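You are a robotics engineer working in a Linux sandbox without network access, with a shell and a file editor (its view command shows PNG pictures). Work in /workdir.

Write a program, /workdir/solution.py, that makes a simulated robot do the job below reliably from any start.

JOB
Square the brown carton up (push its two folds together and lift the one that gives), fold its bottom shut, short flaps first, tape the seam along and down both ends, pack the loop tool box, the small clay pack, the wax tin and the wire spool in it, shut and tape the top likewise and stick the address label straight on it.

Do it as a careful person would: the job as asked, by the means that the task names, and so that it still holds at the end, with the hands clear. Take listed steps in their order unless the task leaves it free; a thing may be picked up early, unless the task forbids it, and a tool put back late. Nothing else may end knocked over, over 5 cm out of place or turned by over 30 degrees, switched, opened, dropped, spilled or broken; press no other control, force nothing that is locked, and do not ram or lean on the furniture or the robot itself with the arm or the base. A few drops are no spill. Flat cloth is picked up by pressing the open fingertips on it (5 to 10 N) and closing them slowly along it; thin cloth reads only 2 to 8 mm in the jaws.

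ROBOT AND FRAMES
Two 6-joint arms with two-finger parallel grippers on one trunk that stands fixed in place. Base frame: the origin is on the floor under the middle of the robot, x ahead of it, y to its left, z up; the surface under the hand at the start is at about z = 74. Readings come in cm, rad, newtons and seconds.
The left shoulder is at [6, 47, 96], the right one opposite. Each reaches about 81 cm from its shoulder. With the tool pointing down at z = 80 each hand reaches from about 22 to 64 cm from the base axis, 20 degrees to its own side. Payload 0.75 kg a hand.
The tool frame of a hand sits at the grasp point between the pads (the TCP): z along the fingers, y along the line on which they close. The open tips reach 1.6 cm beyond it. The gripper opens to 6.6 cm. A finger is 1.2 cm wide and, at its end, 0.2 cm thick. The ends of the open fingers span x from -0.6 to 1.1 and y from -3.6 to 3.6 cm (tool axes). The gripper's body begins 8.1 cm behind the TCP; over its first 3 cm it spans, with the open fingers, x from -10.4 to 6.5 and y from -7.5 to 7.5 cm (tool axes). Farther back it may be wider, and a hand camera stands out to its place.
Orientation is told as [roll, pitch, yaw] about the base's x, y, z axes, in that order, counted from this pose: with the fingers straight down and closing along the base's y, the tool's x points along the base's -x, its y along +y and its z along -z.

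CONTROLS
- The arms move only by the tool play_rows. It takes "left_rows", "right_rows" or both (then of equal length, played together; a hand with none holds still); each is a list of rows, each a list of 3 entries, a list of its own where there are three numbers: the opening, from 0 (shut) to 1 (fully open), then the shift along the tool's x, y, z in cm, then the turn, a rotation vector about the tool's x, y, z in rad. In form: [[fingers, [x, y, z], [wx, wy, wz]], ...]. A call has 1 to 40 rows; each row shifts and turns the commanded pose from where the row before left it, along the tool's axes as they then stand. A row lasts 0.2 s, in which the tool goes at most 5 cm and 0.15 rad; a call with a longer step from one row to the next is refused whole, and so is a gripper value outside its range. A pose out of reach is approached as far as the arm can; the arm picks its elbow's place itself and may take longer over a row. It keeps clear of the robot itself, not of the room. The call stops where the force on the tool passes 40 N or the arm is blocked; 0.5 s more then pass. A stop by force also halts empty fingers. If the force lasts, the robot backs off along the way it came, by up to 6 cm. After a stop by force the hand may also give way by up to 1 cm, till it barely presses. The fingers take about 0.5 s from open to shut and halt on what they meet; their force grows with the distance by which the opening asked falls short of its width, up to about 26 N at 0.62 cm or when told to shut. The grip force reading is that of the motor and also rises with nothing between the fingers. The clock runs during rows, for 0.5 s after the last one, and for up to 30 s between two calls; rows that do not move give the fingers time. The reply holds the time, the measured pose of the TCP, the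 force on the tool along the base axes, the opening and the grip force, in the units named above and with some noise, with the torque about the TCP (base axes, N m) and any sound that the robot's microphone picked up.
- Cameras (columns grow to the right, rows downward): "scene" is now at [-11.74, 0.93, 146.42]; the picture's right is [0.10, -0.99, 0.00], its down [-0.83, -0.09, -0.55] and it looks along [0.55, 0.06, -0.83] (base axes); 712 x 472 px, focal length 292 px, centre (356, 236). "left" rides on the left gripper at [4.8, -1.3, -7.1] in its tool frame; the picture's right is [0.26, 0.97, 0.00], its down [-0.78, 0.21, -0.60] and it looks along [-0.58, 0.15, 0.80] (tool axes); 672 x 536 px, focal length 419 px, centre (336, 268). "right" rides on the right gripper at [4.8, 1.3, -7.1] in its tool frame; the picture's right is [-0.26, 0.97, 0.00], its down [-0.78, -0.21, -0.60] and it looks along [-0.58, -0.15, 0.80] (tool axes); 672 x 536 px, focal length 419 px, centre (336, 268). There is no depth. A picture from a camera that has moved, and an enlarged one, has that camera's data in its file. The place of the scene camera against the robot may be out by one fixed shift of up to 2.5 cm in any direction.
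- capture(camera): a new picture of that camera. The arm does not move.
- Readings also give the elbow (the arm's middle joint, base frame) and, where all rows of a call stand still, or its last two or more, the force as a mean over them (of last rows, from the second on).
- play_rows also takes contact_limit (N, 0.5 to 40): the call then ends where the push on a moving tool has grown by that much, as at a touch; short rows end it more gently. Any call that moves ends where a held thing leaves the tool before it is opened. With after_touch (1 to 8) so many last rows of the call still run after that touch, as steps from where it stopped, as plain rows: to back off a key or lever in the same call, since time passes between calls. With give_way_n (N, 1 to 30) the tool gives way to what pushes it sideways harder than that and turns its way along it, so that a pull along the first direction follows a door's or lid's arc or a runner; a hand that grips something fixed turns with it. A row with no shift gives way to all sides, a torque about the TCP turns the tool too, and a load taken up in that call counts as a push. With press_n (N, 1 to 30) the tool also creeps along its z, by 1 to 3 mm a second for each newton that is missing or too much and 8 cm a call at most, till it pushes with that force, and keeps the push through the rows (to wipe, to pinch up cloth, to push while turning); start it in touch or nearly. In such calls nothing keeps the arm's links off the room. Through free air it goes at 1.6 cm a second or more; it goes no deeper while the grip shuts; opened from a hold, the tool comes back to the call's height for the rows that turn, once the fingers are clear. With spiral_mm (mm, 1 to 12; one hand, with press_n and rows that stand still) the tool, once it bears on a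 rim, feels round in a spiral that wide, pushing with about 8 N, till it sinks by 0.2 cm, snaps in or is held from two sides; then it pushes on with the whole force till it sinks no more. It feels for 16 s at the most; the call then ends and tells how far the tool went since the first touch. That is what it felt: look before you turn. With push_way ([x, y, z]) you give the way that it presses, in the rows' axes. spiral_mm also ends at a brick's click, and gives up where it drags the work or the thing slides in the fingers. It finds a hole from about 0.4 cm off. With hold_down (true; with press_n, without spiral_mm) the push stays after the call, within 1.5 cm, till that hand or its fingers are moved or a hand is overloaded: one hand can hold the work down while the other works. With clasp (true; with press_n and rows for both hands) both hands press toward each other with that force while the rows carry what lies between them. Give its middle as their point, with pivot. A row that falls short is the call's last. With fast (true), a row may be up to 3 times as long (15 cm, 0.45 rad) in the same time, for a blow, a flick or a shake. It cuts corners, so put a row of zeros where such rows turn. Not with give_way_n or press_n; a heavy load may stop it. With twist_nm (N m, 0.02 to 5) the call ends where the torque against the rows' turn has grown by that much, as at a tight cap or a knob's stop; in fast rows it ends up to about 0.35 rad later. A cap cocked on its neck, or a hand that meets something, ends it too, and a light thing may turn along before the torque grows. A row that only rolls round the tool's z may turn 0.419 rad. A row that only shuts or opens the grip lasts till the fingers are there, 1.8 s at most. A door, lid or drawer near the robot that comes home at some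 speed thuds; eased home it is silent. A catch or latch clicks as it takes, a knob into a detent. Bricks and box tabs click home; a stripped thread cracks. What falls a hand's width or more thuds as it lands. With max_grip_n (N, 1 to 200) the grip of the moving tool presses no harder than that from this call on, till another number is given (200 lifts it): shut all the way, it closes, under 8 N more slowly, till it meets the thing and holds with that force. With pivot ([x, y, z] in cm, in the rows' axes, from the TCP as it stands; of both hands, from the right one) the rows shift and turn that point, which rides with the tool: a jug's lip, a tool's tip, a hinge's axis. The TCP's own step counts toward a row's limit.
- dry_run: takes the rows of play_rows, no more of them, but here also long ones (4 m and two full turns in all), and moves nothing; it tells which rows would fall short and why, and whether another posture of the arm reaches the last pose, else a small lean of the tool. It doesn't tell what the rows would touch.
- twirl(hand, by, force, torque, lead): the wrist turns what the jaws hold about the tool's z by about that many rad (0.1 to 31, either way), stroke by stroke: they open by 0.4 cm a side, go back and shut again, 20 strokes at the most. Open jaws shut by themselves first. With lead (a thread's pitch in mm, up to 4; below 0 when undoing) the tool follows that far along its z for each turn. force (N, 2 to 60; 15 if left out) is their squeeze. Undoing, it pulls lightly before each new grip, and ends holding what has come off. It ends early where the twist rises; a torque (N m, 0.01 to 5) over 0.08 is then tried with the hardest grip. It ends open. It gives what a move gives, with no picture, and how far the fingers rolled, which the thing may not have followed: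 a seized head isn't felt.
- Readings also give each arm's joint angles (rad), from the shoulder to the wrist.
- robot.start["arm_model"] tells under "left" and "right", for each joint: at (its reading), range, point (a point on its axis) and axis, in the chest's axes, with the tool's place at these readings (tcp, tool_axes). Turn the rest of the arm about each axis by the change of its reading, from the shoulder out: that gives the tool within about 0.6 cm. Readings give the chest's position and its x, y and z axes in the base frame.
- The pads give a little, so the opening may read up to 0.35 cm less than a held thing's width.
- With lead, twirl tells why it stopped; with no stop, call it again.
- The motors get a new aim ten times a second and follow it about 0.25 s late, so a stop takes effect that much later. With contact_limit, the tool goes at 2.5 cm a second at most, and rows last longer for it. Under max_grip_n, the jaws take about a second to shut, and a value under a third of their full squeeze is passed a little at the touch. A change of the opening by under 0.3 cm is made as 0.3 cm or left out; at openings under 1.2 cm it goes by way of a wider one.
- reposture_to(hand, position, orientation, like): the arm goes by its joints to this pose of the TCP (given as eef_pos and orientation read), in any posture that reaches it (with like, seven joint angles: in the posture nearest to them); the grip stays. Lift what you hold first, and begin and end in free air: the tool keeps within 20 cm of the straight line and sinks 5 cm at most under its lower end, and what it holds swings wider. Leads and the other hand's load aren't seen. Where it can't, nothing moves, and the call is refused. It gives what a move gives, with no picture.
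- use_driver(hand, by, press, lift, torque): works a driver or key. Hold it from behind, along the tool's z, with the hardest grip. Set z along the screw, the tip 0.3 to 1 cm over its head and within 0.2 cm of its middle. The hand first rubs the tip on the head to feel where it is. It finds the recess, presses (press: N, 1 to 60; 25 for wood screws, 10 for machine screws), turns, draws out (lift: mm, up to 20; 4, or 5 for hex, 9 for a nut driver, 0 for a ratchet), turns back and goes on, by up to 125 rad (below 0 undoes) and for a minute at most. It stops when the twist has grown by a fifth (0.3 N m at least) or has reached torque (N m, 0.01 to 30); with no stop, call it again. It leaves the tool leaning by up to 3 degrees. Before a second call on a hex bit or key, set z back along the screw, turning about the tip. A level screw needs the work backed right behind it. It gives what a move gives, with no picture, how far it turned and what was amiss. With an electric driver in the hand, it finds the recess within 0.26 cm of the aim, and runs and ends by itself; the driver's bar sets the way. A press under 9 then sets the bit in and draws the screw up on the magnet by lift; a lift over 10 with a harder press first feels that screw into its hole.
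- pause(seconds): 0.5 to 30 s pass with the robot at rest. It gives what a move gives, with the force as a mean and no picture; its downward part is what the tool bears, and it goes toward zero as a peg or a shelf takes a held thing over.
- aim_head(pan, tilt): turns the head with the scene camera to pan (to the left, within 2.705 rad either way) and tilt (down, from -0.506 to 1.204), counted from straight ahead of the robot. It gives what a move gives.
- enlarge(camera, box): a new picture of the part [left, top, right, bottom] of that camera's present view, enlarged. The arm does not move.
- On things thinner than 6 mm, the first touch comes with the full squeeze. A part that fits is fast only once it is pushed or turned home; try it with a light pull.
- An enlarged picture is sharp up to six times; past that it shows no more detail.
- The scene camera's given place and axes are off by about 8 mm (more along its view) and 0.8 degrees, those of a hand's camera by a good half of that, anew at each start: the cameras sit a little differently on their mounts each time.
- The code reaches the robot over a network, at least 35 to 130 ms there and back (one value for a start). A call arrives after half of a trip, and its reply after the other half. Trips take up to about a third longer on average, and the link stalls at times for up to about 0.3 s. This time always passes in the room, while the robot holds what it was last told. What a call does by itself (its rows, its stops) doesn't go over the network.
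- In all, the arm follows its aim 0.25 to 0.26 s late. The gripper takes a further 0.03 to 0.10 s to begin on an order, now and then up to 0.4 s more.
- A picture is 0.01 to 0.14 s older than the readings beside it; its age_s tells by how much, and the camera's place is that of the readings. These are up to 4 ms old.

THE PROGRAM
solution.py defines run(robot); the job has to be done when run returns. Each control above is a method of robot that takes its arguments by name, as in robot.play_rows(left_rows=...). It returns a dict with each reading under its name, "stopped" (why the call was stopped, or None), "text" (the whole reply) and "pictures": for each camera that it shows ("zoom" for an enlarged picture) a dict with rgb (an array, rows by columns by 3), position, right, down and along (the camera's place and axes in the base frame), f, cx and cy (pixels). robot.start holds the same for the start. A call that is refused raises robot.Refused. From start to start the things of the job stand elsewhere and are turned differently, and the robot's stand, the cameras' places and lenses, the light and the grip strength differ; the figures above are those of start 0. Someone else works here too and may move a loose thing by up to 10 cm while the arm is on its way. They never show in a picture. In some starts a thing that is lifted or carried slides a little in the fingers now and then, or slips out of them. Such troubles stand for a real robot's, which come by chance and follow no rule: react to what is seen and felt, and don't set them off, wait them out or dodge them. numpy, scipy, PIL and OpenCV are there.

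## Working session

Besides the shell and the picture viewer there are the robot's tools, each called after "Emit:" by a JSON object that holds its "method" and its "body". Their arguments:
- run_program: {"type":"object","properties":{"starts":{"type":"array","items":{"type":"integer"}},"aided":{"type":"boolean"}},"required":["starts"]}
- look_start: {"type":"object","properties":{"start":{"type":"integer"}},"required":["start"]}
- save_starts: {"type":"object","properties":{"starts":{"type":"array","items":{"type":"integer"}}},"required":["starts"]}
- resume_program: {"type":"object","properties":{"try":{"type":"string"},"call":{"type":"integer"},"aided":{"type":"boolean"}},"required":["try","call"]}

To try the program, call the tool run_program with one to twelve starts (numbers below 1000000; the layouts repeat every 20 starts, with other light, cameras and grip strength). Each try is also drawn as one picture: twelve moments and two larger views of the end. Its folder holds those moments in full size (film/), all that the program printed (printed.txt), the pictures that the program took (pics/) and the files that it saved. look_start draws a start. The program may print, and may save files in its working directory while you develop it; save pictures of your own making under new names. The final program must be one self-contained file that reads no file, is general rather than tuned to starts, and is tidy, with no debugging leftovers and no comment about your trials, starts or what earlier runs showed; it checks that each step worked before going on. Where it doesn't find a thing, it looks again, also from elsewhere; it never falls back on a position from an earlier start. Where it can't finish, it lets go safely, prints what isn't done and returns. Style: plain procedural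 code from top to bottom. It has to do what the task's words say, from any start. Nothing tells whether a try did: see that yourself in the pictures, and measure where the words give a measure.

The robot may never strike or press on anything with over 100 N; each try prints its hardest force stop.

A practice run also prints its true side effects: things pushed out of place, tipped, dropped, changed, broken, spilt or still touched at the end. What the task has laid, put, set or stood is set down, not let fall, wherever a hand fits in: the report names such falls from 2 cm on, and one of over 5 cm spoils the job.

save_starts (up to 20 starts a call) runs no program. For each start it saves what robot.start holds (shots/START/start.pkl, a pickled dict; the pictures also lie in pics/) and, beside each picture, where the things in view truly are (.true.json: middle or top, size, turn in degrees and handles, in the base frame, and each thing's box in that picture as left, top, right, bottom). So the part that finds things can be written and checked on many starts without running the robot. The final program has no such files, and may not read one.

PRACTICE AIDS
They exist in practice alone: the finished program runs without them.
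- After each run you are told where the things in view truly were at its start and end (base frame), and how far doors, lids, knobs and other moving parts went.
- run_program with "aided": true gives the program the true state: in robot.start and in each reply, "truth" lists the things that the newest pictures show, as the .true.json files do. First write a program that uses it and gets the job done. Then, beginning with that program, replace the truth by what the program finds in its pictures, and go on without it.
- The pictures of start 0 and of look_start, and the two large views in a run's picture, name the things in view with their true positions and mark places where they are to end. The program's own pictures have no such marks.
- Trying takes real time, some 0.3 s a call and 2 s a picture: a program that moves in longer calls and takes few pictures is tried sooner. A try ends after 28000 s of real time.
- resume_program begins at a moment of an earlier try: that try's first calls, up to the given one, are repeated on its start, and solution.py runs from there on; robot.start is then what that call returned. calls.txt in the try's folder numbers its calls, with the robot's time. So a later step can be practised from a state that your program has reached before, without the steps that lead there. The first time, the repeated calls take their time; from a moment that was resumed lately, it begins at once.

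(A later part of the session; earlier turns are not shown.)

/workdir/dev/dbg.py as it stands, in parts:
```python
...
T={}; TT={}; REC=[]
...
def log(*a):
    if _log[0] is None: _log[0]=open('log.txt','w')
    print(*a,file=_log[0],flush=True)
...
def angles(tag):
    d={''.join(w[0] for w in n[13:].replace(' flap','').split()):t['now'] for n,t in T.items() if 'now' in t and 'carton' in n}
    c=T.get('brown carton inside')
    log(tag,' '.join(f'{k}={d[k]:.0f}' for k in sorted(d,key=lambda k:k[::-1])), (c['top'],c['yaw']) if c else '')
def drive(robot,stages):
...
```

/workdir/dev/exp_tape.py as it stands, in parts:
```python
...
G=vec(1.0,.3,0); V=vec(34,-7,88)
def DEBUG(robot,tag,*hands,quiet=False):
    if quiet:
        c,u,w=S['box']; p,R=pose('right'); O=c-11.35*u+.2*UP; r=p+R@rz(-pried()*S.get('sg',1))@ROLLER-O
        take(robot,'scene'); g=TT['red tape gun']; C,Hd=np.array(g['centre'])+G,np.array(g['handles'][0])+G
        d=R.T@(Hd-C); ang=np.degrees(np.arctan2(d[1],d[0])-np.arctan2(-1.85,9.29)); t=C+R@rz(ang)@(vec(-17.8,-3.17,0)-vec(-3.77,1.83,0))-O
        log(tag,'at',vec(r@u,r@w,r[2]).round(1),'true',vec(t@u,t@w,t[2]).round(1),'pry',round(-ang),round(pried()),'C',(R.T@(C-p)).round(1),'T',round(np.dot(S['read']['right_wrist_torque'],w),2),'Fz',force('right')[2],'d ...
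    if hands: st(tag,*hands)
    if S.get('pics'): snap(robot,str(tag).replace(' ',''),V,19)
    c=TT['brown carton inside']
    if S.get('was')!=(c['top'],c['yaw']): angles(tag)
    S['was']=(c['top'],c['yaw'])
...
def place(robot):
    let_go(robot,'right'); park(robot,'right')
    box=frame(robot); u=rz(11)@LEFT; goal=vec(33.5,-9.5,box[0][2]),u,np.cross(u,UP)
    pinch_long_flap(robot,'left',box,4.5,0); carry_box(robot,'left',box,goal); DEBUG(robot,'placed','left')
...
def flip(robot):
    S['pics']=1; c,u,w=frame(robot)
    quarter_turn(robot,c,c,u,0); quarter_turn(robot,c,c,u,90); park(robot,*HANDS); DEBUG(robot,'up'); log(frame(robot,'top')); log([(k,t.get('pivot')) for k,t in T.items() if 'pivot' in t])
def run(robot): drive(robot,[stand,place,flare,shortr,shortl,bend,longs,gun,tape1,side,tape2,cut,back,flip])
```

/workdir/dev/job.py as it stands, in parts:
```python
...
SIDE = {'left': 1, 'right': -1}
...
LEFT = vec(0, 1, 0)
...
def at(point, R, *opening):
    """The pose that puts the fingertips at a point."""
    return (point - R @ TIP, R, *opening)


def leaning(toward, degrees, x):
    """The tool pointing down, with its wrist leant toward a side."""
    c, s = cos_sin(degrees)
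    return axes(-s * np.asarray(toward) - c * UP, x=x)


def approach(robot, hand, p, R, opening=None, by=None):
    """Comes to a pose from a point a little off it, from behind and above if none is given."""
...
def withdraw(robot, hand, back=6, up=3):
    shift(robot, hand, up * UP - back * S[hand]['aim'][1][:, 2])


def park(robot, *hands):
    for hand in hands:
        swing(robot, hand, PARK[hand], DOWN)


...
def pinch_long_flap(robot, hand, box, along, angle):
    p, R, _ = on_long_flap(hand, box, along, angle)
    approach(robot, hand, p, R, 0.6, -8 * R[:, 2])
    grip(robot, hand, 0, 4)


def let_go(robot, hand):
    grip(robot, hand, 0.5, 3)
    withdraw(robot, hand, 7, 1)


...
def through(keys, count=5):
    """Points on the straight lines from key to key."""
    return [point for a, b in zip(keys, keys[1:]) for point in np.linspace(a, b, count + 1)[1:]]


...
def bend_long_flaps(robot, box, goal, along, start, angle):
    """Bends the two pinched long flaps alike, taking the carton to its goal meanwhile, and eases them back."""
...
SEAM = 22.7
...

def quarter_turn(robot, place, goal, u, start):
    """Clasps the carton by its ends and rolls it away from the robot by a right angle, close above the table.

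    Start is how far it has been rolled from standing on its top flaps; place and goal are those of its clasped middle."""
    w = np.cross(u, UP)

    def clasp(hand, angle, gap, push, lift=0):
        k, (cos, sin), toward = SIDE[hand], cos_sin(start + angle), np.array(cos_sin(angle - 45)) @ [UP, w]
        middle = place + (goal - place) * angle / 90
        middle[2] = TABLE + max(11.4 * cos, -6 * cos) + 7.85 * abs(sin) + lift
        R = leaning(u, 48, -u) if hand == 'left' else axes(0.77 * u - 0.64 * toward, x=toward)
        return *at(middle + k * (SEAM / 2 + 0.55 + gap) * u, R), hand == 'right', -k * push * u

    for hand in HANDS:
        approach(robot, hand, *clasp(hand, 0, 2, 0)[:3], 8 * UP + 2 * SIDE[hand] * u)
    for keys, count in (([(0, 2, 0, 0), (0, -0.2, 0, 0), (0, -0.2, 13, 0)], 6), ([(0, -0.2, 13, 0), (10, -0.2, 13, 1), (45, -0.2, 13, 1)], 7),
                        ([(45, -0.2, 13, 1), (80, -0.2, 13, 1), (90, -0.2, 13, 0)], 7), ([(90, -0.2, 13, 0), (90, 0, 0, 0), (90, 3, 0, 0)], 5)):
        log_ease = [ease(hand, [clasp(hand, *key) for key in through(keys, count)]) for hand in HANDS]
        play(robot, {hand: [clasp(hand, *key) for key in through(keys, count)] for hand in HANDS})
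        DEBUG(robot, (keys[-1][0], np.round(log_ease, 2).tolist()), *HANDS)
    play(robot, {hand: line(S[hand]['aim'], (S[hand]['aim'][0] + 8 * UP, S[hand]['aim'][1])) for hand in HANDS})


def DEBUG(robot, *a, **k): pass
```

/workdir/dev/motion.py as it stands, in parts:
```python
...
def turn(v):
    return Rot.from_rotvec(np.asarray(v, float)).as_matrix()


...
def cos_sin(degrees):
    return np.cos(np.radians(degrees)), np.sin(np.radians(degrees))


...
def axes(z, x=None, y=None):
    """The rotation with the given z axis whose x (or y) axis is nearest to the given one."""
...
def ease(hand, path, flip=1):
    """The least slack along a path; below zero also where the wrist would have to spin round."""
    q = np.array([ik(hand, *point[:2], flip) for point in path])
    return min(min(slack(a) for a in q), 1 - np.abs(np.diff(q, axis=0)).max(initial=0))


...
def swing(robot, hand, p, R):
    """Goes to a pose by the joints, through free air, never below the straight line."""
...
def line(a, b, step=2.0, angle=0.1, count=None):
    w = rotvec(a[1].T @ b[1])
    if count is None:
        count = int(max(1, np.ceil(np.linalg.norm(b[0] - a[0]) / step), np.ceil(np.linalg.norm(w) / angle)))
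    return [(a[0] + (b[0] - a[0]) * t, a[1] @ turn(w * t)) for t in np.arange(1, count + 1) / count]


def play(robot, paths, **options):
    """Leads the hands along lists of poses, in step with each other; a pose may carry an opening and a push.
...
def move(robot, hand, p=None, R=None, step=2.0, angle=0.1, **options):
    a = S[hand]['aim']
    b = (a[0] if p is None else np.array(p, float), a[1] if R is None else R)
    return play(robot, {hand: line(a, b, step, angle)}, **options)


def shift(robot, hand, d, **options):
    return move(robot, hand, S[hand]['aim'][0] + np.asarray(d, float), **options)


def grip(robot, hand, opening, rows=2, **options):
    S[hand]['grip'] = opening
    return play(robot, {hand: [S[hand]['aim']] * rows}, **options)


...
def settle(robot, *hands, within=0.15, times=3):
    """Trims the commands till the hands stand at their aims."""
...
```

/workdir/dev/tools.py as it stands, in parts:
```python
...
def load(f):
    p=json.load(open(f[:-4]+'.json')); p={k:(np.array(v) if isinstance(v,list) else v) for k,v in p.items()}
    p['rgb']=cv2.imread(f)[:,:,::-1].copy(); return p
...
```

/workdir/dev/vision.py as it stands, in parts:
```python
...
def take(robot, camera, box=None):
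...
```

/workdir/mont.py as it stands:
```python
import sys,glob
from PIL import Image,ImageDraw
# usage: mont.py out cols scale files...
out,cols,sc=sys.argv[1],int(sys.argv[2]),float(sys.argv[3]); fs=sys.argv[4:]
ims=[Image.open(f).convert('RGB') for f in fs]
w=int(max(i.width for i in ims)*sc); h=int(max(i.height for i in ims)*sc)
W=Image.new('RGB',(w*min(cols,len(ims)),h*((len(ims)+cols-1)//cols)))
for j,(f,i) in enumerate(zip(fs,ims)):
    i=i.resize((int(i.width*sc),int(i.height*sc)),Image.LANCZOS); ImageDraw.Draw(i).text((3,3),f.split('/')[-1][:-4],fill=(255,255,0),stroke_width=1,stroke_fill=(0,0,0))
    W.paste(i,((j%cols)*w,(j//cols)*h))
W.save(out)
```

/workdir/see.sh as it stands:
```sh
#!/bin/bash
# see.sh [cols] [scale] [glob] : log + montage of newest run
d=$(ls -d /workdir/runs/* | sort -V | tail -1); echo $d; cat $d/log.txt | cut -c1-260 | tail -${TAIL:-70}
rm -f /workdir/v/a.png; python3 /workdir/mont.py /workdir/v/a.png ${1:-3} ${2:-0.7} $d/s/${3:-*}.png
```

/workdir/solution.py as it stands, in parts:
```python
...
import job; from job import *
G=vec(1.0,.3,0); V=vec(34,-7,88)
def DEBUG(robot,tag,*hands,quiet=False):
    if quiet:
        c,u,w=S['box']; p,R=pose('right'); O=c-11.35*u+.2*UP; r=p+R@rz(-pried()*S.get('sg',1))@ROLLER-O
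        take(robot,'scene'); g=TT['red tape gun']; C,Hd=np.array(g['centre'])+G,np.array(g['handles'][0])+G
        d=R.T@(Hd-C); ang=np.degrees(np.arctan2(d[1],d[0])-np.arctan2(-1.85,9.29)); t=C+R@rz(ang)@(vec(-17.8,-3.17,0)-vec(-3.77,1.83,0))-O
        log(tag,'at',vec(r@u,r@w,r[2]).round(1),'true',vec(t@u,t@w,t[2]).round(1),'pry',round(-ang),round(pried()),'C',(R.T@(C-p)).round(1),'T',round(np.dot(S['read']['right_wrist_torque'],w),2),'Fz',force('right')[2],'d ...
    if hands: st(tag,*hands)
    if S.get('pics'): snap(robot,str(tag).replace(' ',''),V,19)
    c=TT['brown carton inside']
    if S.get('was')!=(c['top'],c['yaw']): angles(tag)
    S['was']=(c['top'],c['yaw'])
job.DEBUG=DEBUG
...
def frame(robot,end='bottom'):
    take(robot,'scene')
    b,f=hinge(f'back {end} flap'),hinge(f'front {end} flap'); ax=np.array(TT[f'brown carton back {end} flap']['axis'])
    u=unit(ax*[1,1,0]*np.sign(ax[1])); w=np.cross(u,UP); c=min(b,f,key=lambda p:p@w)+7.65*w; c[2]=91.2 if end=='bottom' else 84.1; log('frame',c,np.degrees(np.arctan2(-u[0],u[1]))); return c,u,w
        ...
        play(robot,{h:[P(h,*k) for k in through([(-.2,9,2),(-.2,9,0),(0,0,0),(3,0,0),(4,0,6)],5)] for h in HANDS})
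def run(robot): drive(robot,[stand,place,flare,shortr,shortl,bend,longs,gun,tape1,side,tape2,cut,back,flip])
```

```bash
cd /workdir
python3 - <<'E'
s=open('dev/job.py').read()
a=s.index("def quarter_turn("); b=s.index("def DEBUG(")
s=s[:a]+'''def quarter_turn(robot, place, u, start):
    """Clasps the carton by its ends and rolls it toward the robot by a right angle, close above the table.

    Start tells how far it has been rolled from standing on its top flaps. The right fingertips turn it, the left are a pivot."""
    w = np.cross(u, UP)
    depth, tilt = (4.5, -0.1) if start == 0 else (7.6, 0.1)

    def clasp(hand, angle, gap, push, lift=0):
        k, (cos, sin) = SIDE[hand], cos_sin(start + angle)
        opening, side = sin * w - cos * UP, cos * w + sin * UP
        middle = vec(*place[:2], TABLE + 8.7 * abs(cos) + 7.85 * sin + lift) + (depth - 8.7) * opening + 2.8 * side
        R = leaning(u, 48, -u) if hand == 'left' else axes(u - tilt * opening, x=-opening)
        return *at(middle + k * (SEAM / 2 + gap + 0.55 * (k > 0)) * u, R), k < 0, -k * push * u

    for hand in HANDS:
        approach(robot, hand, *clasp(hand, 0, 2, 0)[:3], 8 * UP + SIDE[hand] * u)
    for keys, count in (([(0, 2, 0, 0), (0, -0.2, 0, 0), (0, -0.2, 11, 0)], 6), ([(0, -0.2, 11, 0), (10, -0.2, 11, 1), (45, -0.2, 11, 1)], 7),
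                        ([(45, -0.2, 11, 1), (80, -0.2, 11, 1), (90, -0.2, 11, 0)], 7), ([(90, -0.2, 11, 0), (90, 0, 0, 0), (90, 2, 0, 0)], 5)):
        log_ease = [ease(hand, [clasp(hand, *key) for key in through(keys, count)]) for hand in HANDS]
        play(robot, {hand: [clasp(hand, *key) for key in through(keys, count)] for hand in HANDS})
        DEBUG(robot, (keys[-1][0], np.round(log_ease, 2).tolist()), *HANDS)
    play(robot, {hand: line(S[hand]['aim'], (S[hand]['aim'][0] + 8 * UP, S[hand]['aim'][1])) for hand in HANDS})


'''+s[b:]
open('dev/job.py','w').write(s)
s=open('dev/exp_tape.py').read()
s=s.replace("quarter_turn(robot,c,c,u,0); quarter_turn(robot,c,c,u,90)","quarter_turn(robot,c,u,0); quarter_turn(robot,c,u,90)").replace("log([(k,t.get('pivot'))","log([(k[13:],t.get('pivot'))")
open('solution.py','w').write(s)
E
```

```text
(no output)
```

Emit:
{"method": "resume_program", "body": {"try": "074_start6", "call": 355, "aided": true}}

```text
start 6: the program ran to its end; ended at 591 s after 37 calls; force stops 0; side effects: none; picture: runs/078_start6/film.png
truly, at the start (base frame, cm): brown carton middle [43.0, -10.7, 74.2], turned -80.0 degrees; loop tool box middle [42.2, 18.3, 75.2], turned 100.0 degrees; brown carton inside top [38.9, -11.4, 81.8], turned -80.0 degrees; small clay pack middle [31.9, 14.1, 75.6], turned -54.0 degrees; wax tin middle [39.5, 36.2, 75.3], turned -137.0 degrees; wire spool middle [30.4, 30.6, 75.7], turned 36.0 degrees; address label middle [55.0, 20.1, 81.5], turned -83.0 degrees; brown carton left bottom flap middle [34.3, -8.7, 74.8], turned to 0.0 degrees (shut 90.0, open 0.0); lid middle [41.0, 47.5, 84.6], turned -90.0 degrees; brown carton front bottom flap middle [34.5, -12.2, 74.2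], turned to 0.0 degrees (shut 90.0, open 0.0); brown carton left wall middle [42.4, -7.2, 74.8], turned to 2.0 degrees (shut 90.0, open 0.0); brown carton left top flap middle [50.5, -5.8, 74.8], turned to 0.0 degrees (shut 90.0, open 0.0); brown carton front top flap middle [51.5, -9.2, 74.2], turned to 0.0 degrees (shut 90.0, open 0.0); shellac tub middle [41.0, 47.5, 79.4], turned -90.0 degrees; brown carton back bottom flap middle [37.1, -27.0, 75.1], turned to 0.0 degrees (shut 90.0, open 0.0); brown carton back wall middle [45.6, -25.5, 75.1], turned to 178.0 degrees (shut 90.0, open 0.0)
truly, at the end (base frame, cm): brown carton middle [41.0, -9.2, 79.0], turned -81.0 degrees; loop tool box middle [42.2, 18.4, 75.2], turned 100.0 degrees; small clay pack middle [32.0, 16.1, 75.6], turned -51.0 degrees; wax tin middle [39.5, 36.2, 75.3], turned -137.0 degrees; wire spool middle [30.4, 30.6, 75.7], turned 36.0 degrees; address label middle [55.0, 20.1, 81.5], turned -83.0 degrees; lid middle [41.0, 47.5, 84.6], turned -90.0 degrees; lid middle [41.0, -67.0, 84.6], turned -90.0 degrees; shellac tub middle [41.0, 47.5, 79.4], turned -90.0 degrees; clay slip tub middle [41.0, -67.0, 79.4], turned -90.0 degrees; brown carton right top flap middle [35.2, -21.7, 87.2], turned to 0.3 degrees (shut 90.0, open 0.0); red tape gun middle [44.7, -42.8, 76.9], turned 6.0 degrees
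truly, parts that move: brown carton left bottom flap turns from 90 (shut) to 0 (open) degrees: 0 at the start, 0 to 99.6 on the way, 96.6 at the end; brown carton front bottom flap turns from 90 (shut) to 0 (open) degrees: 0 at the start, 0 to 90.5 on the way, 90.5 at the end; brown carton left wall turns from 90 (shut) to 0 (open) degrees: 2 at the start, 2 to 87.7 on the way, 87.7 at the end; brown carton left top flap turns from 90 (shut) to 0 (open) degrees: 0 at the start, 0 to 0.3 on the way, 0.3 at the end; brown carton front top flap turns from 90 (shut) to 0 (open) degrees: 0 at the start, 0 to 1.3 on the way, 1.3 at the end; brown carton back bottom flap turns from 90 (shut) to 0 (open) degrees: 0 at the start, 0 to 90.5 on the way, 90.4 at the end; brown carton back wall turns from 90 (shut) to 0 (open) degrees: 178 at the start, 92.3 to 178 on the way, 92.3 at the end; brown carton right bottom flap turns from 90 (shut) to 0 (open) degrees: 96.8 at the start, 94.7 to 96.8 on the way, 94.7 at the end
```

```bash
cd /workdir; TAIL=45 ./see.sh 5 0.4 | sed 's/  */ /g' | cut -c1-350
```

```text
/workdir/runs/078_start6
frame [ 34. -10.57 91.2 ] 11.534620653644717
(0, [0.22, 0.46]) l tip [34.8 1.7 87. ] e [0.4 0.2 0.1] er [ 0. -0. 0.] F [-4. 22. 1.] w 0.0 q [0.9 0.4 1.9 1.4 0.4 1.4]
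(0, [0.22, 0.46]) r tip [ 39.3 -21.4 87. ] e [ 0.3 -0.4 0.1] er [ 0. 0. -1.] F [ 9. -21. -4.] w 6.58 q [0.1 0.7 2. 1.5 1.5 0.5]
(0, [0.22, 0.46]) bb=90 fb=90 lb=100 rb=97 bt=1 lt=0 bw=92 lw=88 rw=88 ([32.9, -10.6, 90.6], -77.0)
(45, [0.18, 0.49]) l tip [31. 1. 91.1] e [ 0.3 0.3 -0.5] er [ 1. 0. -0.] F [ 1. 12. -2.] w 0.0 q [0.9 0.3 2. 1.1 0.3 1.8]
(45, [0.18, 0.49]) r tip [ 35.5 -22.1 91.5] e [ 0.2 -0.4 -0.1] er [-0. 1. -0.] F [ 8. -16. -3.] w 6.58 q [ 0.1 0.5 2.2 1.5 1.5 -0.3]
(45, [0.18, 0.49]) bb=90 fb=90 lb=99 rb=97 bt=1 lt=0 bw=92 lw=88 rw=88 ([27.5, -11.5, 91.7], -78.0)
(90, [0.1, 0.43]) l tip [28.1 0.4 84.5] e [ 0.6 0.4 -0.1] er [ 1. -0. 1.] F [-2. 17. 3.] w 0.0 q [1. 0.4 2.1 1.9 0.3 1. ]
(90, [0.1, 0.43]) r tip [ 32.5 -22.6 85.2] e [ 0.3 -0.3 0.5] er [ 1. 0. -0.] F [ -1. -20. 6.] w 6.6 q [ 0.1 0.7 2.3 1.6 1.6 -1.4]
(90, [0.1, 0.43]) bb=90 fb=90 lb=98 rb=96 lt=0 rt=0 bw=92 lw=88 rw=88 ([26.0, -11.7, 82.1], -81.0)
(90, [0.11, 0.42]) l tip [27.2 2.1 84.8] e [ 0.1 -0.1 0.1] er [-0. 0. -0.] F [ 2. -4. -3.] w 0.0 q [1. 0.3 2.1 2. 0.3 0.9]
(90, [0.11, 0.42]) r tip [ 32.4 -24.4 84.9] e [-0.1 0.1 0.2] er [0. 0. 0.] F [-4. 1. 4.] w 6.56 q [ 0. 0.7 2.3 1.5 1.6 -1.4]
(90, [0.11, 0.42]) bb=90 fb=90 lb=98 rb=96 lt=0 rt=0 bw=92 lw=88 rw=88 ([25.9, -11.5, 81.8], -82.0)
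(0, [0.16, 0.35]) l tip [31.2 1. 84.5] e [ 0.6 0.3 -0.1] er [ 0. -0. 1.] F [-4. 24. 2.] w 0.0 q [0.9 0.4 2. 1.8 0.3 1.1]
(0, [0.16, 0.35]) r tip [ 35.6 -22.1 84.6] e [ 0.5 -0.4 -0.1] er [ 1. -0. -2.] F [ 6. -23. 0.] w 6.6 q [ 0.1 0.8 2. 1.4 1.6 -1.2]
(0, [0.16, 0.35]) bb=90 lb=98 rb=96 bt=1 lt=0 rt=0 bw=92 lw=88 rw=88 ([26.1, -11.6, 81.9], -80.0)
(45, [0.12, 0.37]) l tip [29.3 0.6 87.1] e [ 0.3 0.2 -0.8] er [ 1. -0. 0.] F [ 1. 14. -2.] w 0.0 q [1. 0.3 2. 1.6 0.3 1.3]
(45, [0.12, 0.37]) r tip [ 33.6 -22.5 87.4] e [ 0.1 -0.4 -0.5] er [-0. 0. -1.] F [ 7. -19. -5.] w 6.6 q [ 0.1 0.6 2.1 1.4 1.6 -2. ]
(45, [0.12, 0.37]) bb=90 fb=90 lb=97 rb=95 bt=1 lt=0 rt=0 bw=92 lw=88 rw=88 
(90, [0.12, 0.14]) l tip [28.9 0.6 81.1] e [-0. 0.2 -0.5] er [ 1. 0. -0.] F [-5. 17. 4.] w 0.0 q [1. 0.5 2. 2.1 0.3 0.8]
(90, [0.12, 0.14]) r tip [ 33.7 -22.4 81.5] e [ 0.2 -0.3 -0.1] er [ 0. -1. -0.] F [ -2. -16. 6.] w 6.6 q [ 0.1 0.8 2.1 1.5 1.5 -2.9]
(90, [0.17, 0.14]) l tip [28.7 2.4 81.4] e [ 0.2 -0.1 -0.2] er [-0. 0. 0.] F [ 2. -5. -4.] w 0.0 q [1. 0.4 2.1 2.2 0.4 0.6]
(90, [0.17, 0.14]) r tip [ 33.7 -24.2 81.4] e [-0.2 -0. -0.2] er [-0. -0. 0.] F [-2. 0. 3.] w 6.56 q [ 0.1 0.8 2.1 1.4 1.5 -2.9]
frame [ 34.46 -10.65 84.1 ] 8.615648184164113
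(array([ 34.46, -10.65, 84.1 ]), array([-0.15, 0.99, 0. ]), array([ 0.99, 0.15, -0. ]))
[('right top flap', [35.2, -21.7, 83.4])]
== done flip call 392 t 590.6
```

View /workdir/v/a.png

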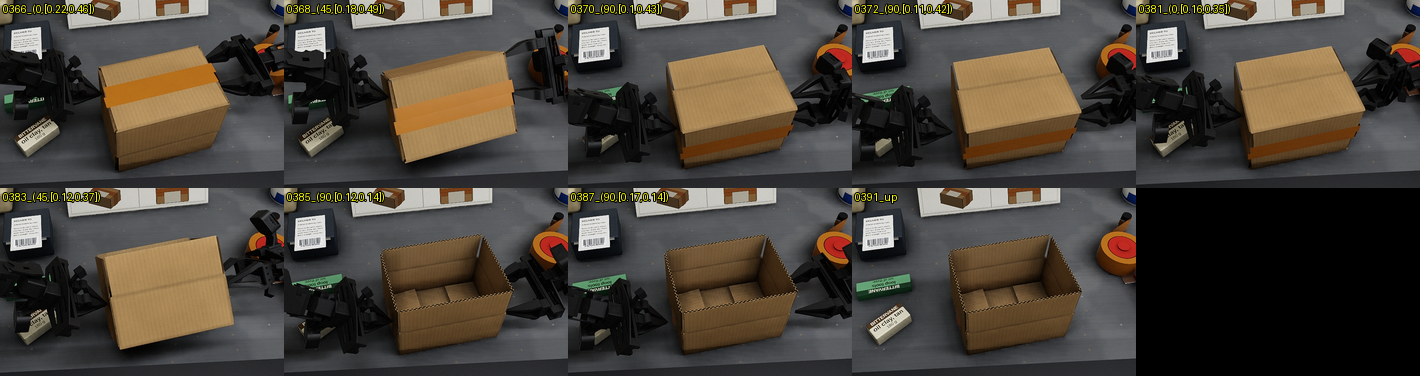

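```bash
cd /workdir
python3 - <<'E'
s=open('dev/job.py').read()
s=s.replace('''def DEBUG(robot''','''SIZES = {'loop tool box': (13, 3.8, 2.4), 'clay pack': (9, 4.5, 3.2), 'wax tin': (5.1, 5.1, 2.6), 'wire spool': (4.8, 4.8, 3.4)}
PACKING = {'loop tool box': (3.2, 0, 14), 'clay pack': (-3.2, 0, -14), 'wire spool': (3.2, 2.6, 10), 'wax tin': (-3.2, 3.3, -10)}
BODY = (((-2.5, 2.5), (-7.5, 7.5), (-11, -7.8)), ((-10.4, -2), (-2.3, 2.3), (-13, -7.5)), ((2, 6.5), (-3, 3), (-11, -7.3)),
        ((-2.5, 2.5), (-3, 3), (-20, -11)))


def hull(opening):
    """Points all over the hand, in the tool's frame."""
    body = [np.stack(np.meshgrid(*[np.linspace(a, b, 2 + int((b - a) / 2.5)) for a, b in part]), -1).reshape(-1, 3) for part in BODY]
    fingers = [(0.25 + x * (0.85 + 0.05 * k), side * (3.3 * opening + y * (0.3 + 0.2 * k)), 1.56 - k)
               for k in range(9) for x in (-1, 0, 1) for side in (-1, 1) for y in (0, 1)]
    return np.vstack([*body, fingers])


def clearance(points, things):
    """How far points keep from things, each given as (x, y, yaw, half length, half width, rounding, top)."""
    least = 99
    for x, y, yaw, a, b, r, top in things:
        local = np.abs((points - vec(x, y, 0)) @ rz(yaw))[:, :2] - vec(a - r, b - r)
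        beside = np.linalg.norm(np.maximum(local, 0), axis=1) + np.minimum(local.max(1), 0) - r
        least = min(least, np.maximum(beside, points[:, 2] - top).min())
    return least


def in_hand(name):
    """The tool's pose on a thing, in the frame of the middle of its underside."""
    R = leaning(vec(1, 0, 0), 16, vec(1, 0, 0))
    return at(vec(-0.3, 0, 0.9), R)


def best_grasp(hand, name, place, obstacles):
    length, wide, _ = SIZES[name]
    opening, (offset, facing), choices = min(1, (wide + 2) / 6.6), in_hand(name), []
    for yaw in place[2] + np.arange(0, 360, 180 if length > wide else 15):
        p, R = vec(*place[:2], TABLE) + rz(yaw) @ offset, rz(yaw) @ facing
        room = clearance(p + hull(opening) @ R.T, obstacles)
        reach = ease(hand, [(p, R), (p + 8 * UP, R)])
        choices.append((min(room, 1.5) + 5 * min(reach, 0.2) + 0.1 * reach, p, R, opening))
    return max(choices, key=lambda choice: choice[0])


def pick(robot, hand, name, place, obstacles):
    score, p, R, opening = best_grasp(hand, name, place, obstacles)
    approach(robot, hand, p + 3 * UP, R, opening, 9 * UP)
    move(robot, hand, p, step=0.7)
    grip(robot, hand, 0, 7, max_grip_n=12)
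    DEBUG(robot, (name, round(score, 2)), hand)
    shift(robot, hand, 9 * UP)


def put_in(robot, name, box):
    (c, u, w), (aside, level, tilt), (offset, facing) = box, PACKING[name], in_hand(name)

    def holding(along, height, share):
        R = turn(-np.radians(tilt * share) * u) @ axes(UP, x=u)
        floor = TABLE + 0.9 + level + share * SIZES[name][1] / 2 * abs(cos_sin(tilt)[1])
        return vec(*c[:2], floor + height * (17.5 - level)) + along * u + aside * share * w + R @ offset, R @ facing

    swing(robot, 'left', *holding(20, 1, 0))
    path = [holding(*key) for key in through([(20, 1, 0), (10, 1, 0), (3, 1, 0), (0.5, 0.6, 0.3), (0, 0.35, 0.9), (0, 0.12, 1)], 4)]
    play(robot, {'left': path})
    settle(robot, 'left')
    DEBUG(robot, ('over', round(ease('left', path), 2)), 'left')
    move(robot, 'left', *holding(0, 0, 1), step=0.5)
    DEBUG(robot, 'down', 'left')
    grip(robot, 'left', (SIZES[name][1] + 1.2) / 6.6, 4, max_grip_n=200)
    withdraw(robot, 'left', 3, 0)
    play(robot, {'left': path[-6:3:-1]})


def DEBUG(robot''')
open('dev/job.py','w').write(s)
s=open('solution.py').read()
s=s.replace("def run(","""def top(robot):
    take(robot,'scene'); t=T['brown carton']; u=rz(t['yaw']+90)@LEFT; w=np.cross(u,UP); c=np.array(t['centre'])+G-7.65*w; c[2]=83.8; log('top',c,t['yaw']+90); return c,u,w
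def flare2(robot):
    box=top(robot); S['pics']=0; u=rz(11)@LEFT; goal=vec(33.5,-6.5,83.8),u,np.cross(u,UP)
    for h in HANDS: pinch_long_flap(robot,h,box,4.5,0)
    S['pics']=1; bend_long_flaps(robot,box,goal,4.5,0,-55)
    for h in HANDS: let_go(robot,h)
    park(robot,*HANDS); DEBUG(robot,'flared')
NAMES={'loop tool box':'loop tool box','clay pack':'small clay pack','wire spool':'wire spool','wax tin':'wax tin'}
def pack(robot):
    for name in PACKING:
        box=top(robot); pl={n:vec(*(np.array(TT[k]['centre'])+G)[:2],TT[k]['yaw']) for n,k in NAMES.items()}
        obs=[(*pl[n],SIZES[n][0]/2,SIZES[n][1]/2,0,74+SIZES[n][2]) for n in pl if n!=name]+[(42,47.8,0,5.7,5.7,5.7,84.6),(*box[0][:2],101,11.5,11,0,91.5),(57,20.4,7,6,6,0,81.6)]
        S['pics']=0; pick(robot,'left',name,pl[name],obs); S['pics']=1; put_in(robot,name,box); park(robot,'left'); DEBUG(robot,'in'); log([(n,T[k]['centre'],T[k]['yaw']) for n,k in NAMES.items() if k in T])
def run(""").replace("back,flip])","back,flip,flare2,pack])").replace("c=TT['brown carton inside']\n    if S.get('was')!=(c['top'],c['yaw']): angles(tag)\n    S['was']=(c['top'],c['yaw'])","if S.get('pics'): angles(tag)").replace("V=vec(34,-7,88)","V=vec(34,-7,84)")
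open('solution.py','w').write(s)
s=open('dev/dbg.py').read()
s=s.replace("c=T.get('brown carton inside')","c=T.get('brown carton')").replace("(c['top'],c['yaw'])","(c['centre'],c['yaw'])")
open('dev/dbg.py','w').write(s)
E
echo "078_start6 flip" > resume.txt
```

```text
(no output)
```

Emit:
{"method": "resume_program", "body": {"try": "078_start6", "call": 392, "aided": true}}

```text
start 6: the program ran to its end; ended at 802 s after 103 calls; force stops 1, the hardest at 41 N; side effects: none; picture: runs/079_start6/film.png
truly, at the start (base frame, cm): brown carton middle [43.0, -10.7, 74.2], turned -80.0 degrees; loop tool box middle [42.2, 18.3, 75.2], turned 100.0 degrees; brown carton inside top [38.9, -11.4, 81.8], turned -80.0 degrees; small clay pack middle [31.9, 14.1, 75.6], turned -54.0 degrees; wax tin middle [39.5, 36.2, 75.3], turned -137.0 degrees; wire spool middle [30.4, 30.6, 75.7], turned 36.0 degrees; address label middle [55.0, 20.1, 81.5], turned -83.0 degrees; brown carton left bottom flap middle [34.3, -8.7, 74.8], turned to 0.0 degrees (shut 90.0, open 0.0); lid middle [41.0, 47.5, 84.6], turned -90.0 degrees; brown carton front bottom flap middle [34.5, -12.2, 74.2], turned to 0.0 degrees (shut 90.0, open 0.0); brown carton left wall middle [42.4, -7.2, 74.8], turned to 2.0 degrees (shut 90.0, open 0.0); brown carton left top flap middle [50.5, -5.8, 74.8], turned to 0.0 degrees (shut 90.0, open 0.0); brown carton front top flap middle [51.5, -9.2, 74.2], turned to 0.0 degrees (shut 90.0, open 0.0); shellac tub middle [41.0, 47.5, 79.4], turned -90.0 degrees; brown carton back bottom flap middle [37.1, -27.0, 75.1], turned to 0.0 degrees (shut 90.0, open 0.0); brown carton back wall middle [45.6, -25.5, 75.1], turned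 to 178.0 degrees (shut 90.0, open 0.0)
truly, at the end (base frame, cm): brown carton middle [40.4, -4.2, 79.0], turned -73.0 degrees; loop tool box middle [36.5, -5.6, 75.9], turned 106.0 degrees; brown carton inside top [33.0, -6.4, 74.8], turned -73.0 degrees; small clay pack middle [30.3, -7.4, 76.3], turned -75.0 degrees; wax tin middle [39.9, 36.2, 75.3], turned -137.0 degrees; wire spool middle [29.2, 21.9, 75.7], turned 37.0 degrees; address label middle [55.0, 20.1, 81.5], turned -83.0 degrees; lid middle [41.0, 47.5, 84.6], turned -90.0 degrees; lid middle [41.0, -67.0, 84.6], turned -90.0 degrees; shellac tub middle [41.0, 47.5, 79.4], turned -90.0 degrees; clay slip tub middle [41.0, -67.0, 79.4], turned -90.0 degrees; red tape gun middle [44.7, -42.8, 76.9], turned 6.0 degrees
truly, parts that move: brown carton left bottom flap turns from 90 (shut) to 0 (open) degrees: 0 at the start, 0 to 99.6 on the way, 90 at the end; brown carton front bottom flap turns from 90 (shut) to 0 (open) degrees: 0 at the start, 0 to 90.5 on the way, 90.3 at the end; brown carton left wall turns from 90 (shut) to 0 (open) degrees: 2 at the start, 2 to 87.7 on the way, 87.7 at the end; brown carton left top flap turns from 90 (shut) to 0 (open) degrees: 0 at the start, 0 to 0.3 on the way, 0.3 at the end; brown carton front top flap turns from 90 (shut) to 0 (open) degrees: 0 at the start, -40.3 to 1.6 on the way, -20.9 at the end; brown carton back bottom flap turns from 90 (shut) to 0 (open) degrees: 0 at the start, 0 to 90.5 on the way, 90.3 at the end; brown carton back wall turns from 90 (shut) to 0 (open) degrees: 178 at the start, 92.3 to 178 on the way, 92.3 at the end; brown carton right bottom flap turns from 90 (shut) to 0 (open) degrees: 96.8 at the start, 90 to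 96.8 on the way, 90 at the end
```

```bash
cd /workdir; TAIL=60 ./see.sh 5 0.42 | sed 's/  */ /g' | cut -c1-200
```

```text
/workdir/runs/079_start6
top [ 34.44 -10.1 83.8 ] 9.0
bent l tip [20.6 -4.6 87.1] e [1.4 0.1 0.9] er [-0. -2. 1.] F [ 6. -2. 7.] w 3.71 q [ 1.5 0.4 1.8 -1.2 0.5 0.9]
bent r tip [47.5 -7.7 86.9] e [-0.3 0.6 0.7] er [ 1. -0. 1.] F [-15. -3. 7.] w 3.66 q [0.4 1. 0.9 0.9 1.5 1.9]
bent bb=90 fb=90 bt=-36 ft=-40 lt=0 rt=-2 bw=92 lw=88 rw=88 ([40.5, -4.1, 79.0], -73.0)
flared ([40.1, -4.3, 79.0], -73.0)
== done flare2 call 413 t 643.5
top [33.78 -6.24 83.8 ] 17.0
('loop tool box', np.float64(2.55)) l tip [43.5 18.3 75.2] e [ 0.2 -0.1 0.3] er [-0. -1. -0.] F [-1. 0. 7.] w 3.69 q [ 0.6 0.6 1.8 0.4 0.6 -1.1]
('over', np.float64(0.34)) l tip [36.9 -5.8 78.6] e [ 0.2 -0.1 0.3] er [-0. -0. 0.] F [-0. 0. -4.] w 3.69 q [ 1.1 0.9 1.1 -0.3 0.9 -0.1]
('over', np.float64(0.34)) bb=90 fb=90 lb=96 rb=94 ft=-21 rt=-1 bw=92 lw=88 rw=88 ([40.1, -4.3, 79.0], -73.0)
down l tip [37.1 -6.1 77.1] e [ 0.3 -0.4 0.9] er [-1. -1. 0.] F [ 1. -2. 2.] w 3.69 q [ 1.1 0.9 1.1 -0.3 0.8 -0. ]
down bb=90 fb=90 lb=95 rb=94 ft=-21 rt=-1 bw=92 lw=88 rw=88 ([40.2, -4.3, 79.0], -73.0)
in ([40.3, -4.2, 79.0], -73.0)
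[('loop tool box', [36.4, -5.6, 76.0], 106.0), ('clay pack', [32.0, 16.1, 75.6], -51.0), ('wire spool', [30.4, 30.6, 75.7], 36.0), ('wax tin', [39.5, 36.2, 75.3], -137.0)]
top [33.98 -6.14 83.8 ] 17.0
('clay pack', np.float64(2.38)) l tip [33.1 16.3 74.7] e [-0.1 0.1 -0.2] er [-0. 0. 0.] F [-2. 2. 3.] w 4.49 q [ 0.8 0.5 2.1 0.1 0.3 -0.1]
('over', np.float64(0.31)) l tip [31.1 -7.5 78.5] e [-0.1 -0.2 0.1] er [-0. 0. 0.] F [ 2. -1. -5.] w 4.49 q [ 1. 0.9 1. 0.4 1. -0.4]
('over', np.float64(0.31)) bb=90 fb=90 lb=90 rb=91 bt=-19 lt=0 bw=92 lw=88 rw=88 ([40.3, -4.2, 79.0], -73.0)
down l tip [31.1 -7.8 76.9] e [-0.1 -0.4 0.5] er [-1. 0. 0.] F [ 1. -1. -0.] w 4.49 q [ 1. 0.9 1. 0.4 1. -0.4]
down bb=90 fb=90 lb=90 rb=91 bt=-19 rt=-1 bw=92 lw=88 rw=88 ([40.3, -4.2, 79.0], -73.0)
in ([40.3, -4.2, 79.0], -73.0)
[('loop tool box', [36.4, -5.6, 75.9], 106.0), ('clay pack', [30.2, -7.5, 76.3], -75.0), ('wire spool', [30.4, 30.6, 75.7], 36.0), ('wax tin', [39.5, 36.2, 75.3], -137.0)]
top [33.98 -6.14 83.8 ] 17.0
('wire spool', np.float64(2.56)) l tip [31.5 30.9 74.9] e [ 0.1 -0.3 -0. ] er [ 0. -0. -0.] F [2. 1. 0.] w 0.0 q [ 0.7 0.4 2.2 -0.4 0.7 2.4]
('over', np.float64(0.37)) l tip [36.9 -5.6 80.5] e [-0.1 -0. -0.1] er [-0. 0. 0.] F [ 4. -8. -2.] w 0.0 q [ 1.1 0.8 1.1 -0.1 0.9 -0.2]
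('over', np.float64(0.37)) bb=90 fb=90 lb=90 rb=90 ft=-21 lt=0 bw=92 lw=88 rw=88 ([40.3, -4.2, 79.0], -73.0)
down l tip [36.9 -5.5 79.1] e [-0.1 0. 0.3] er [-1. 0. 0.] F [ 0. -1. 2.] w 0.0 q [ 1.1 0.9 1.1 -0.1 0.9 -0.1]
down bb=90 fb=90 lb=90 rb=90 ft=-21 lt=0 bw=92 lw=88 rw=88 ([40.3, -4.2, 79.0], -73.0)
in ([40.4, -4.2, 79.0], -73.0)
[('loop tool box', [36.5, -5.6, 75.9], 106.0), ('clay pack', [30.3, -7.4, 76.3], -75.0), ('wire spool', [29.2, 21.9, 75.7], 37.0), ('wax tin', [39.5, 36.2, 75.3], -137.0)]
top [34.08 -6.14 83.8 ] 17.0
 [482] STOP stopped in row 5 (left hand): the force on the tool passed its limit at 41 N (the readings are from after the stop); the commanded pose is now the mea
('wax tin', np.float64(2.43)) l tip [40.9 36.6 77.3] e [-0. -0.1 0.3] er [-0. 0. 0.] F [-0. 1. -3.] w 1.46 q [ 0.4 0.4 2. -0.4 0.8 2.2]
('over', np.float64(0.37)) l tip [31.3 -7.3 81.3] e [0. 0. 0.] er [-0. -0. -0.] F [-3. 6. 1.] w 0.0 q [ 1.1 0.8 1. 0.3 1. -0.3]
('over', np.float64(0.37)) bb=90 fb=90 lb=90 rb=90 bt=-19 lt=0 bw=92 lw=88 rw=88 ([40.4, -4.2, 79.0], -73.0)
down l tip [31.3 -7.3 79.5] e [0.1 0. 0. ] er [-0. 0. -0.] F [ 1. -1. 2.] w 0.0 q [ 1.1 0.9 1.1 0.3 1. -0.3]
down bb=90 fb=90 lb=90 rb=90 bt=-19 lt=0 bw=92 lw=88 rw=88 ([40.4, -4.2, 79.0], -73.0)
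in ([40.4, -4.2, 79.0], -73.0)
[('loop tool box', [36.5, -5.6, 75.9], 106.0), ('clay pack', [30.3, -7.4, 76.3], -75.0), ('wire spool', [29.2, 21.9, 75.7], 37.0), ('wax tin', [39.9, 36.2, 75.3], -137.0)]
== done pack call 495 t 801.5
```

View /workdir/v/a.png

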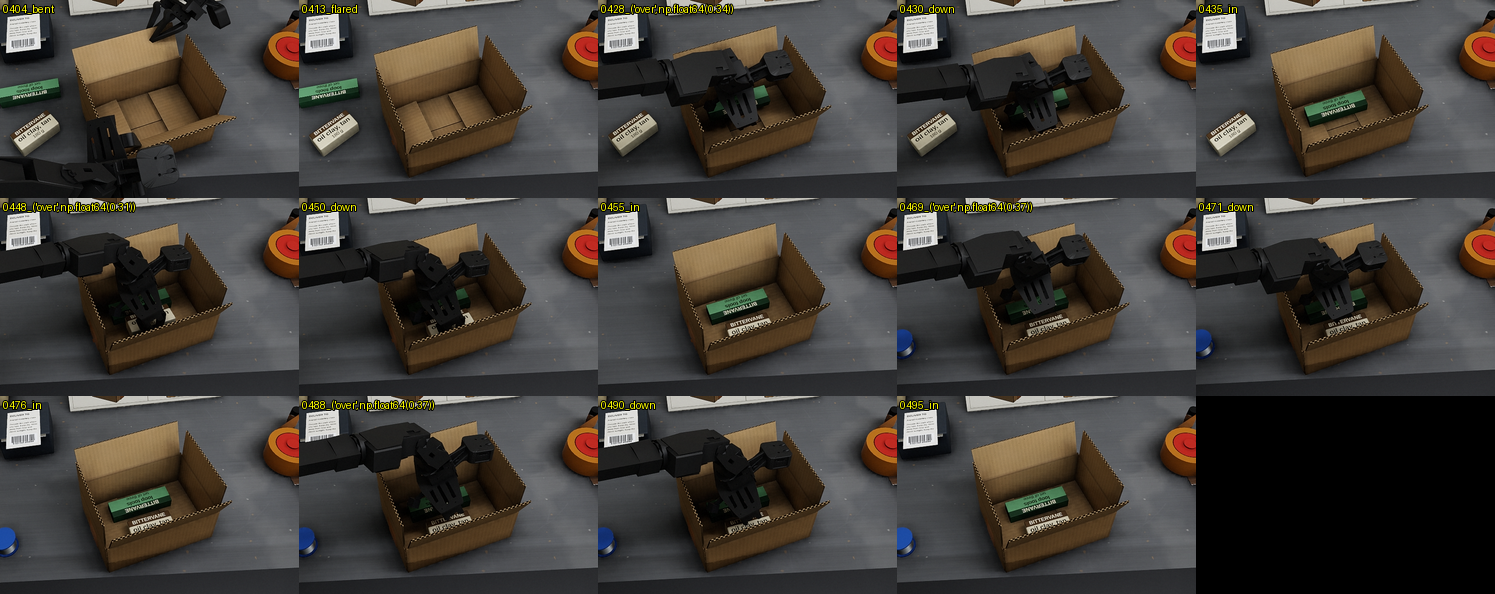

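```bash
cd /workdir
python3 - <<'E'
import cv2,numpy as np,glob
ims=[]
for k in (0,1,3,5,8,11,13,16,19):
    f=glob.glob(f'/workdir/shots/{k}/pics/*scene.png')[0]; im=cv2.imread(f)[90:330,130:620]; ims.append(im)
cv2.imwrite('/workdir/v/a.png',np.vstack([np.hstack(ims[i:i+3]) for i in (0,3,6)]))
E
python3 -c "
import json,glob
for t in json.load(open(glob.glob('/workdir/shots/6/pics/*scene.true.json')[0])): 
    if 'carton' not in t['name']: print({k:v for k,v in t.items() if k!='box'})
" 2>&1 | cut -c1-200
```

```text
Traceback (most recent call last):
  File "<string>", line 4, in <module>
    if 'carton' not in t['name']: print({k:v for k,v in t.items() if k!='box'})
                       ~^^^^^^^^
TypeError: string indices must be integers, not 'str'
```

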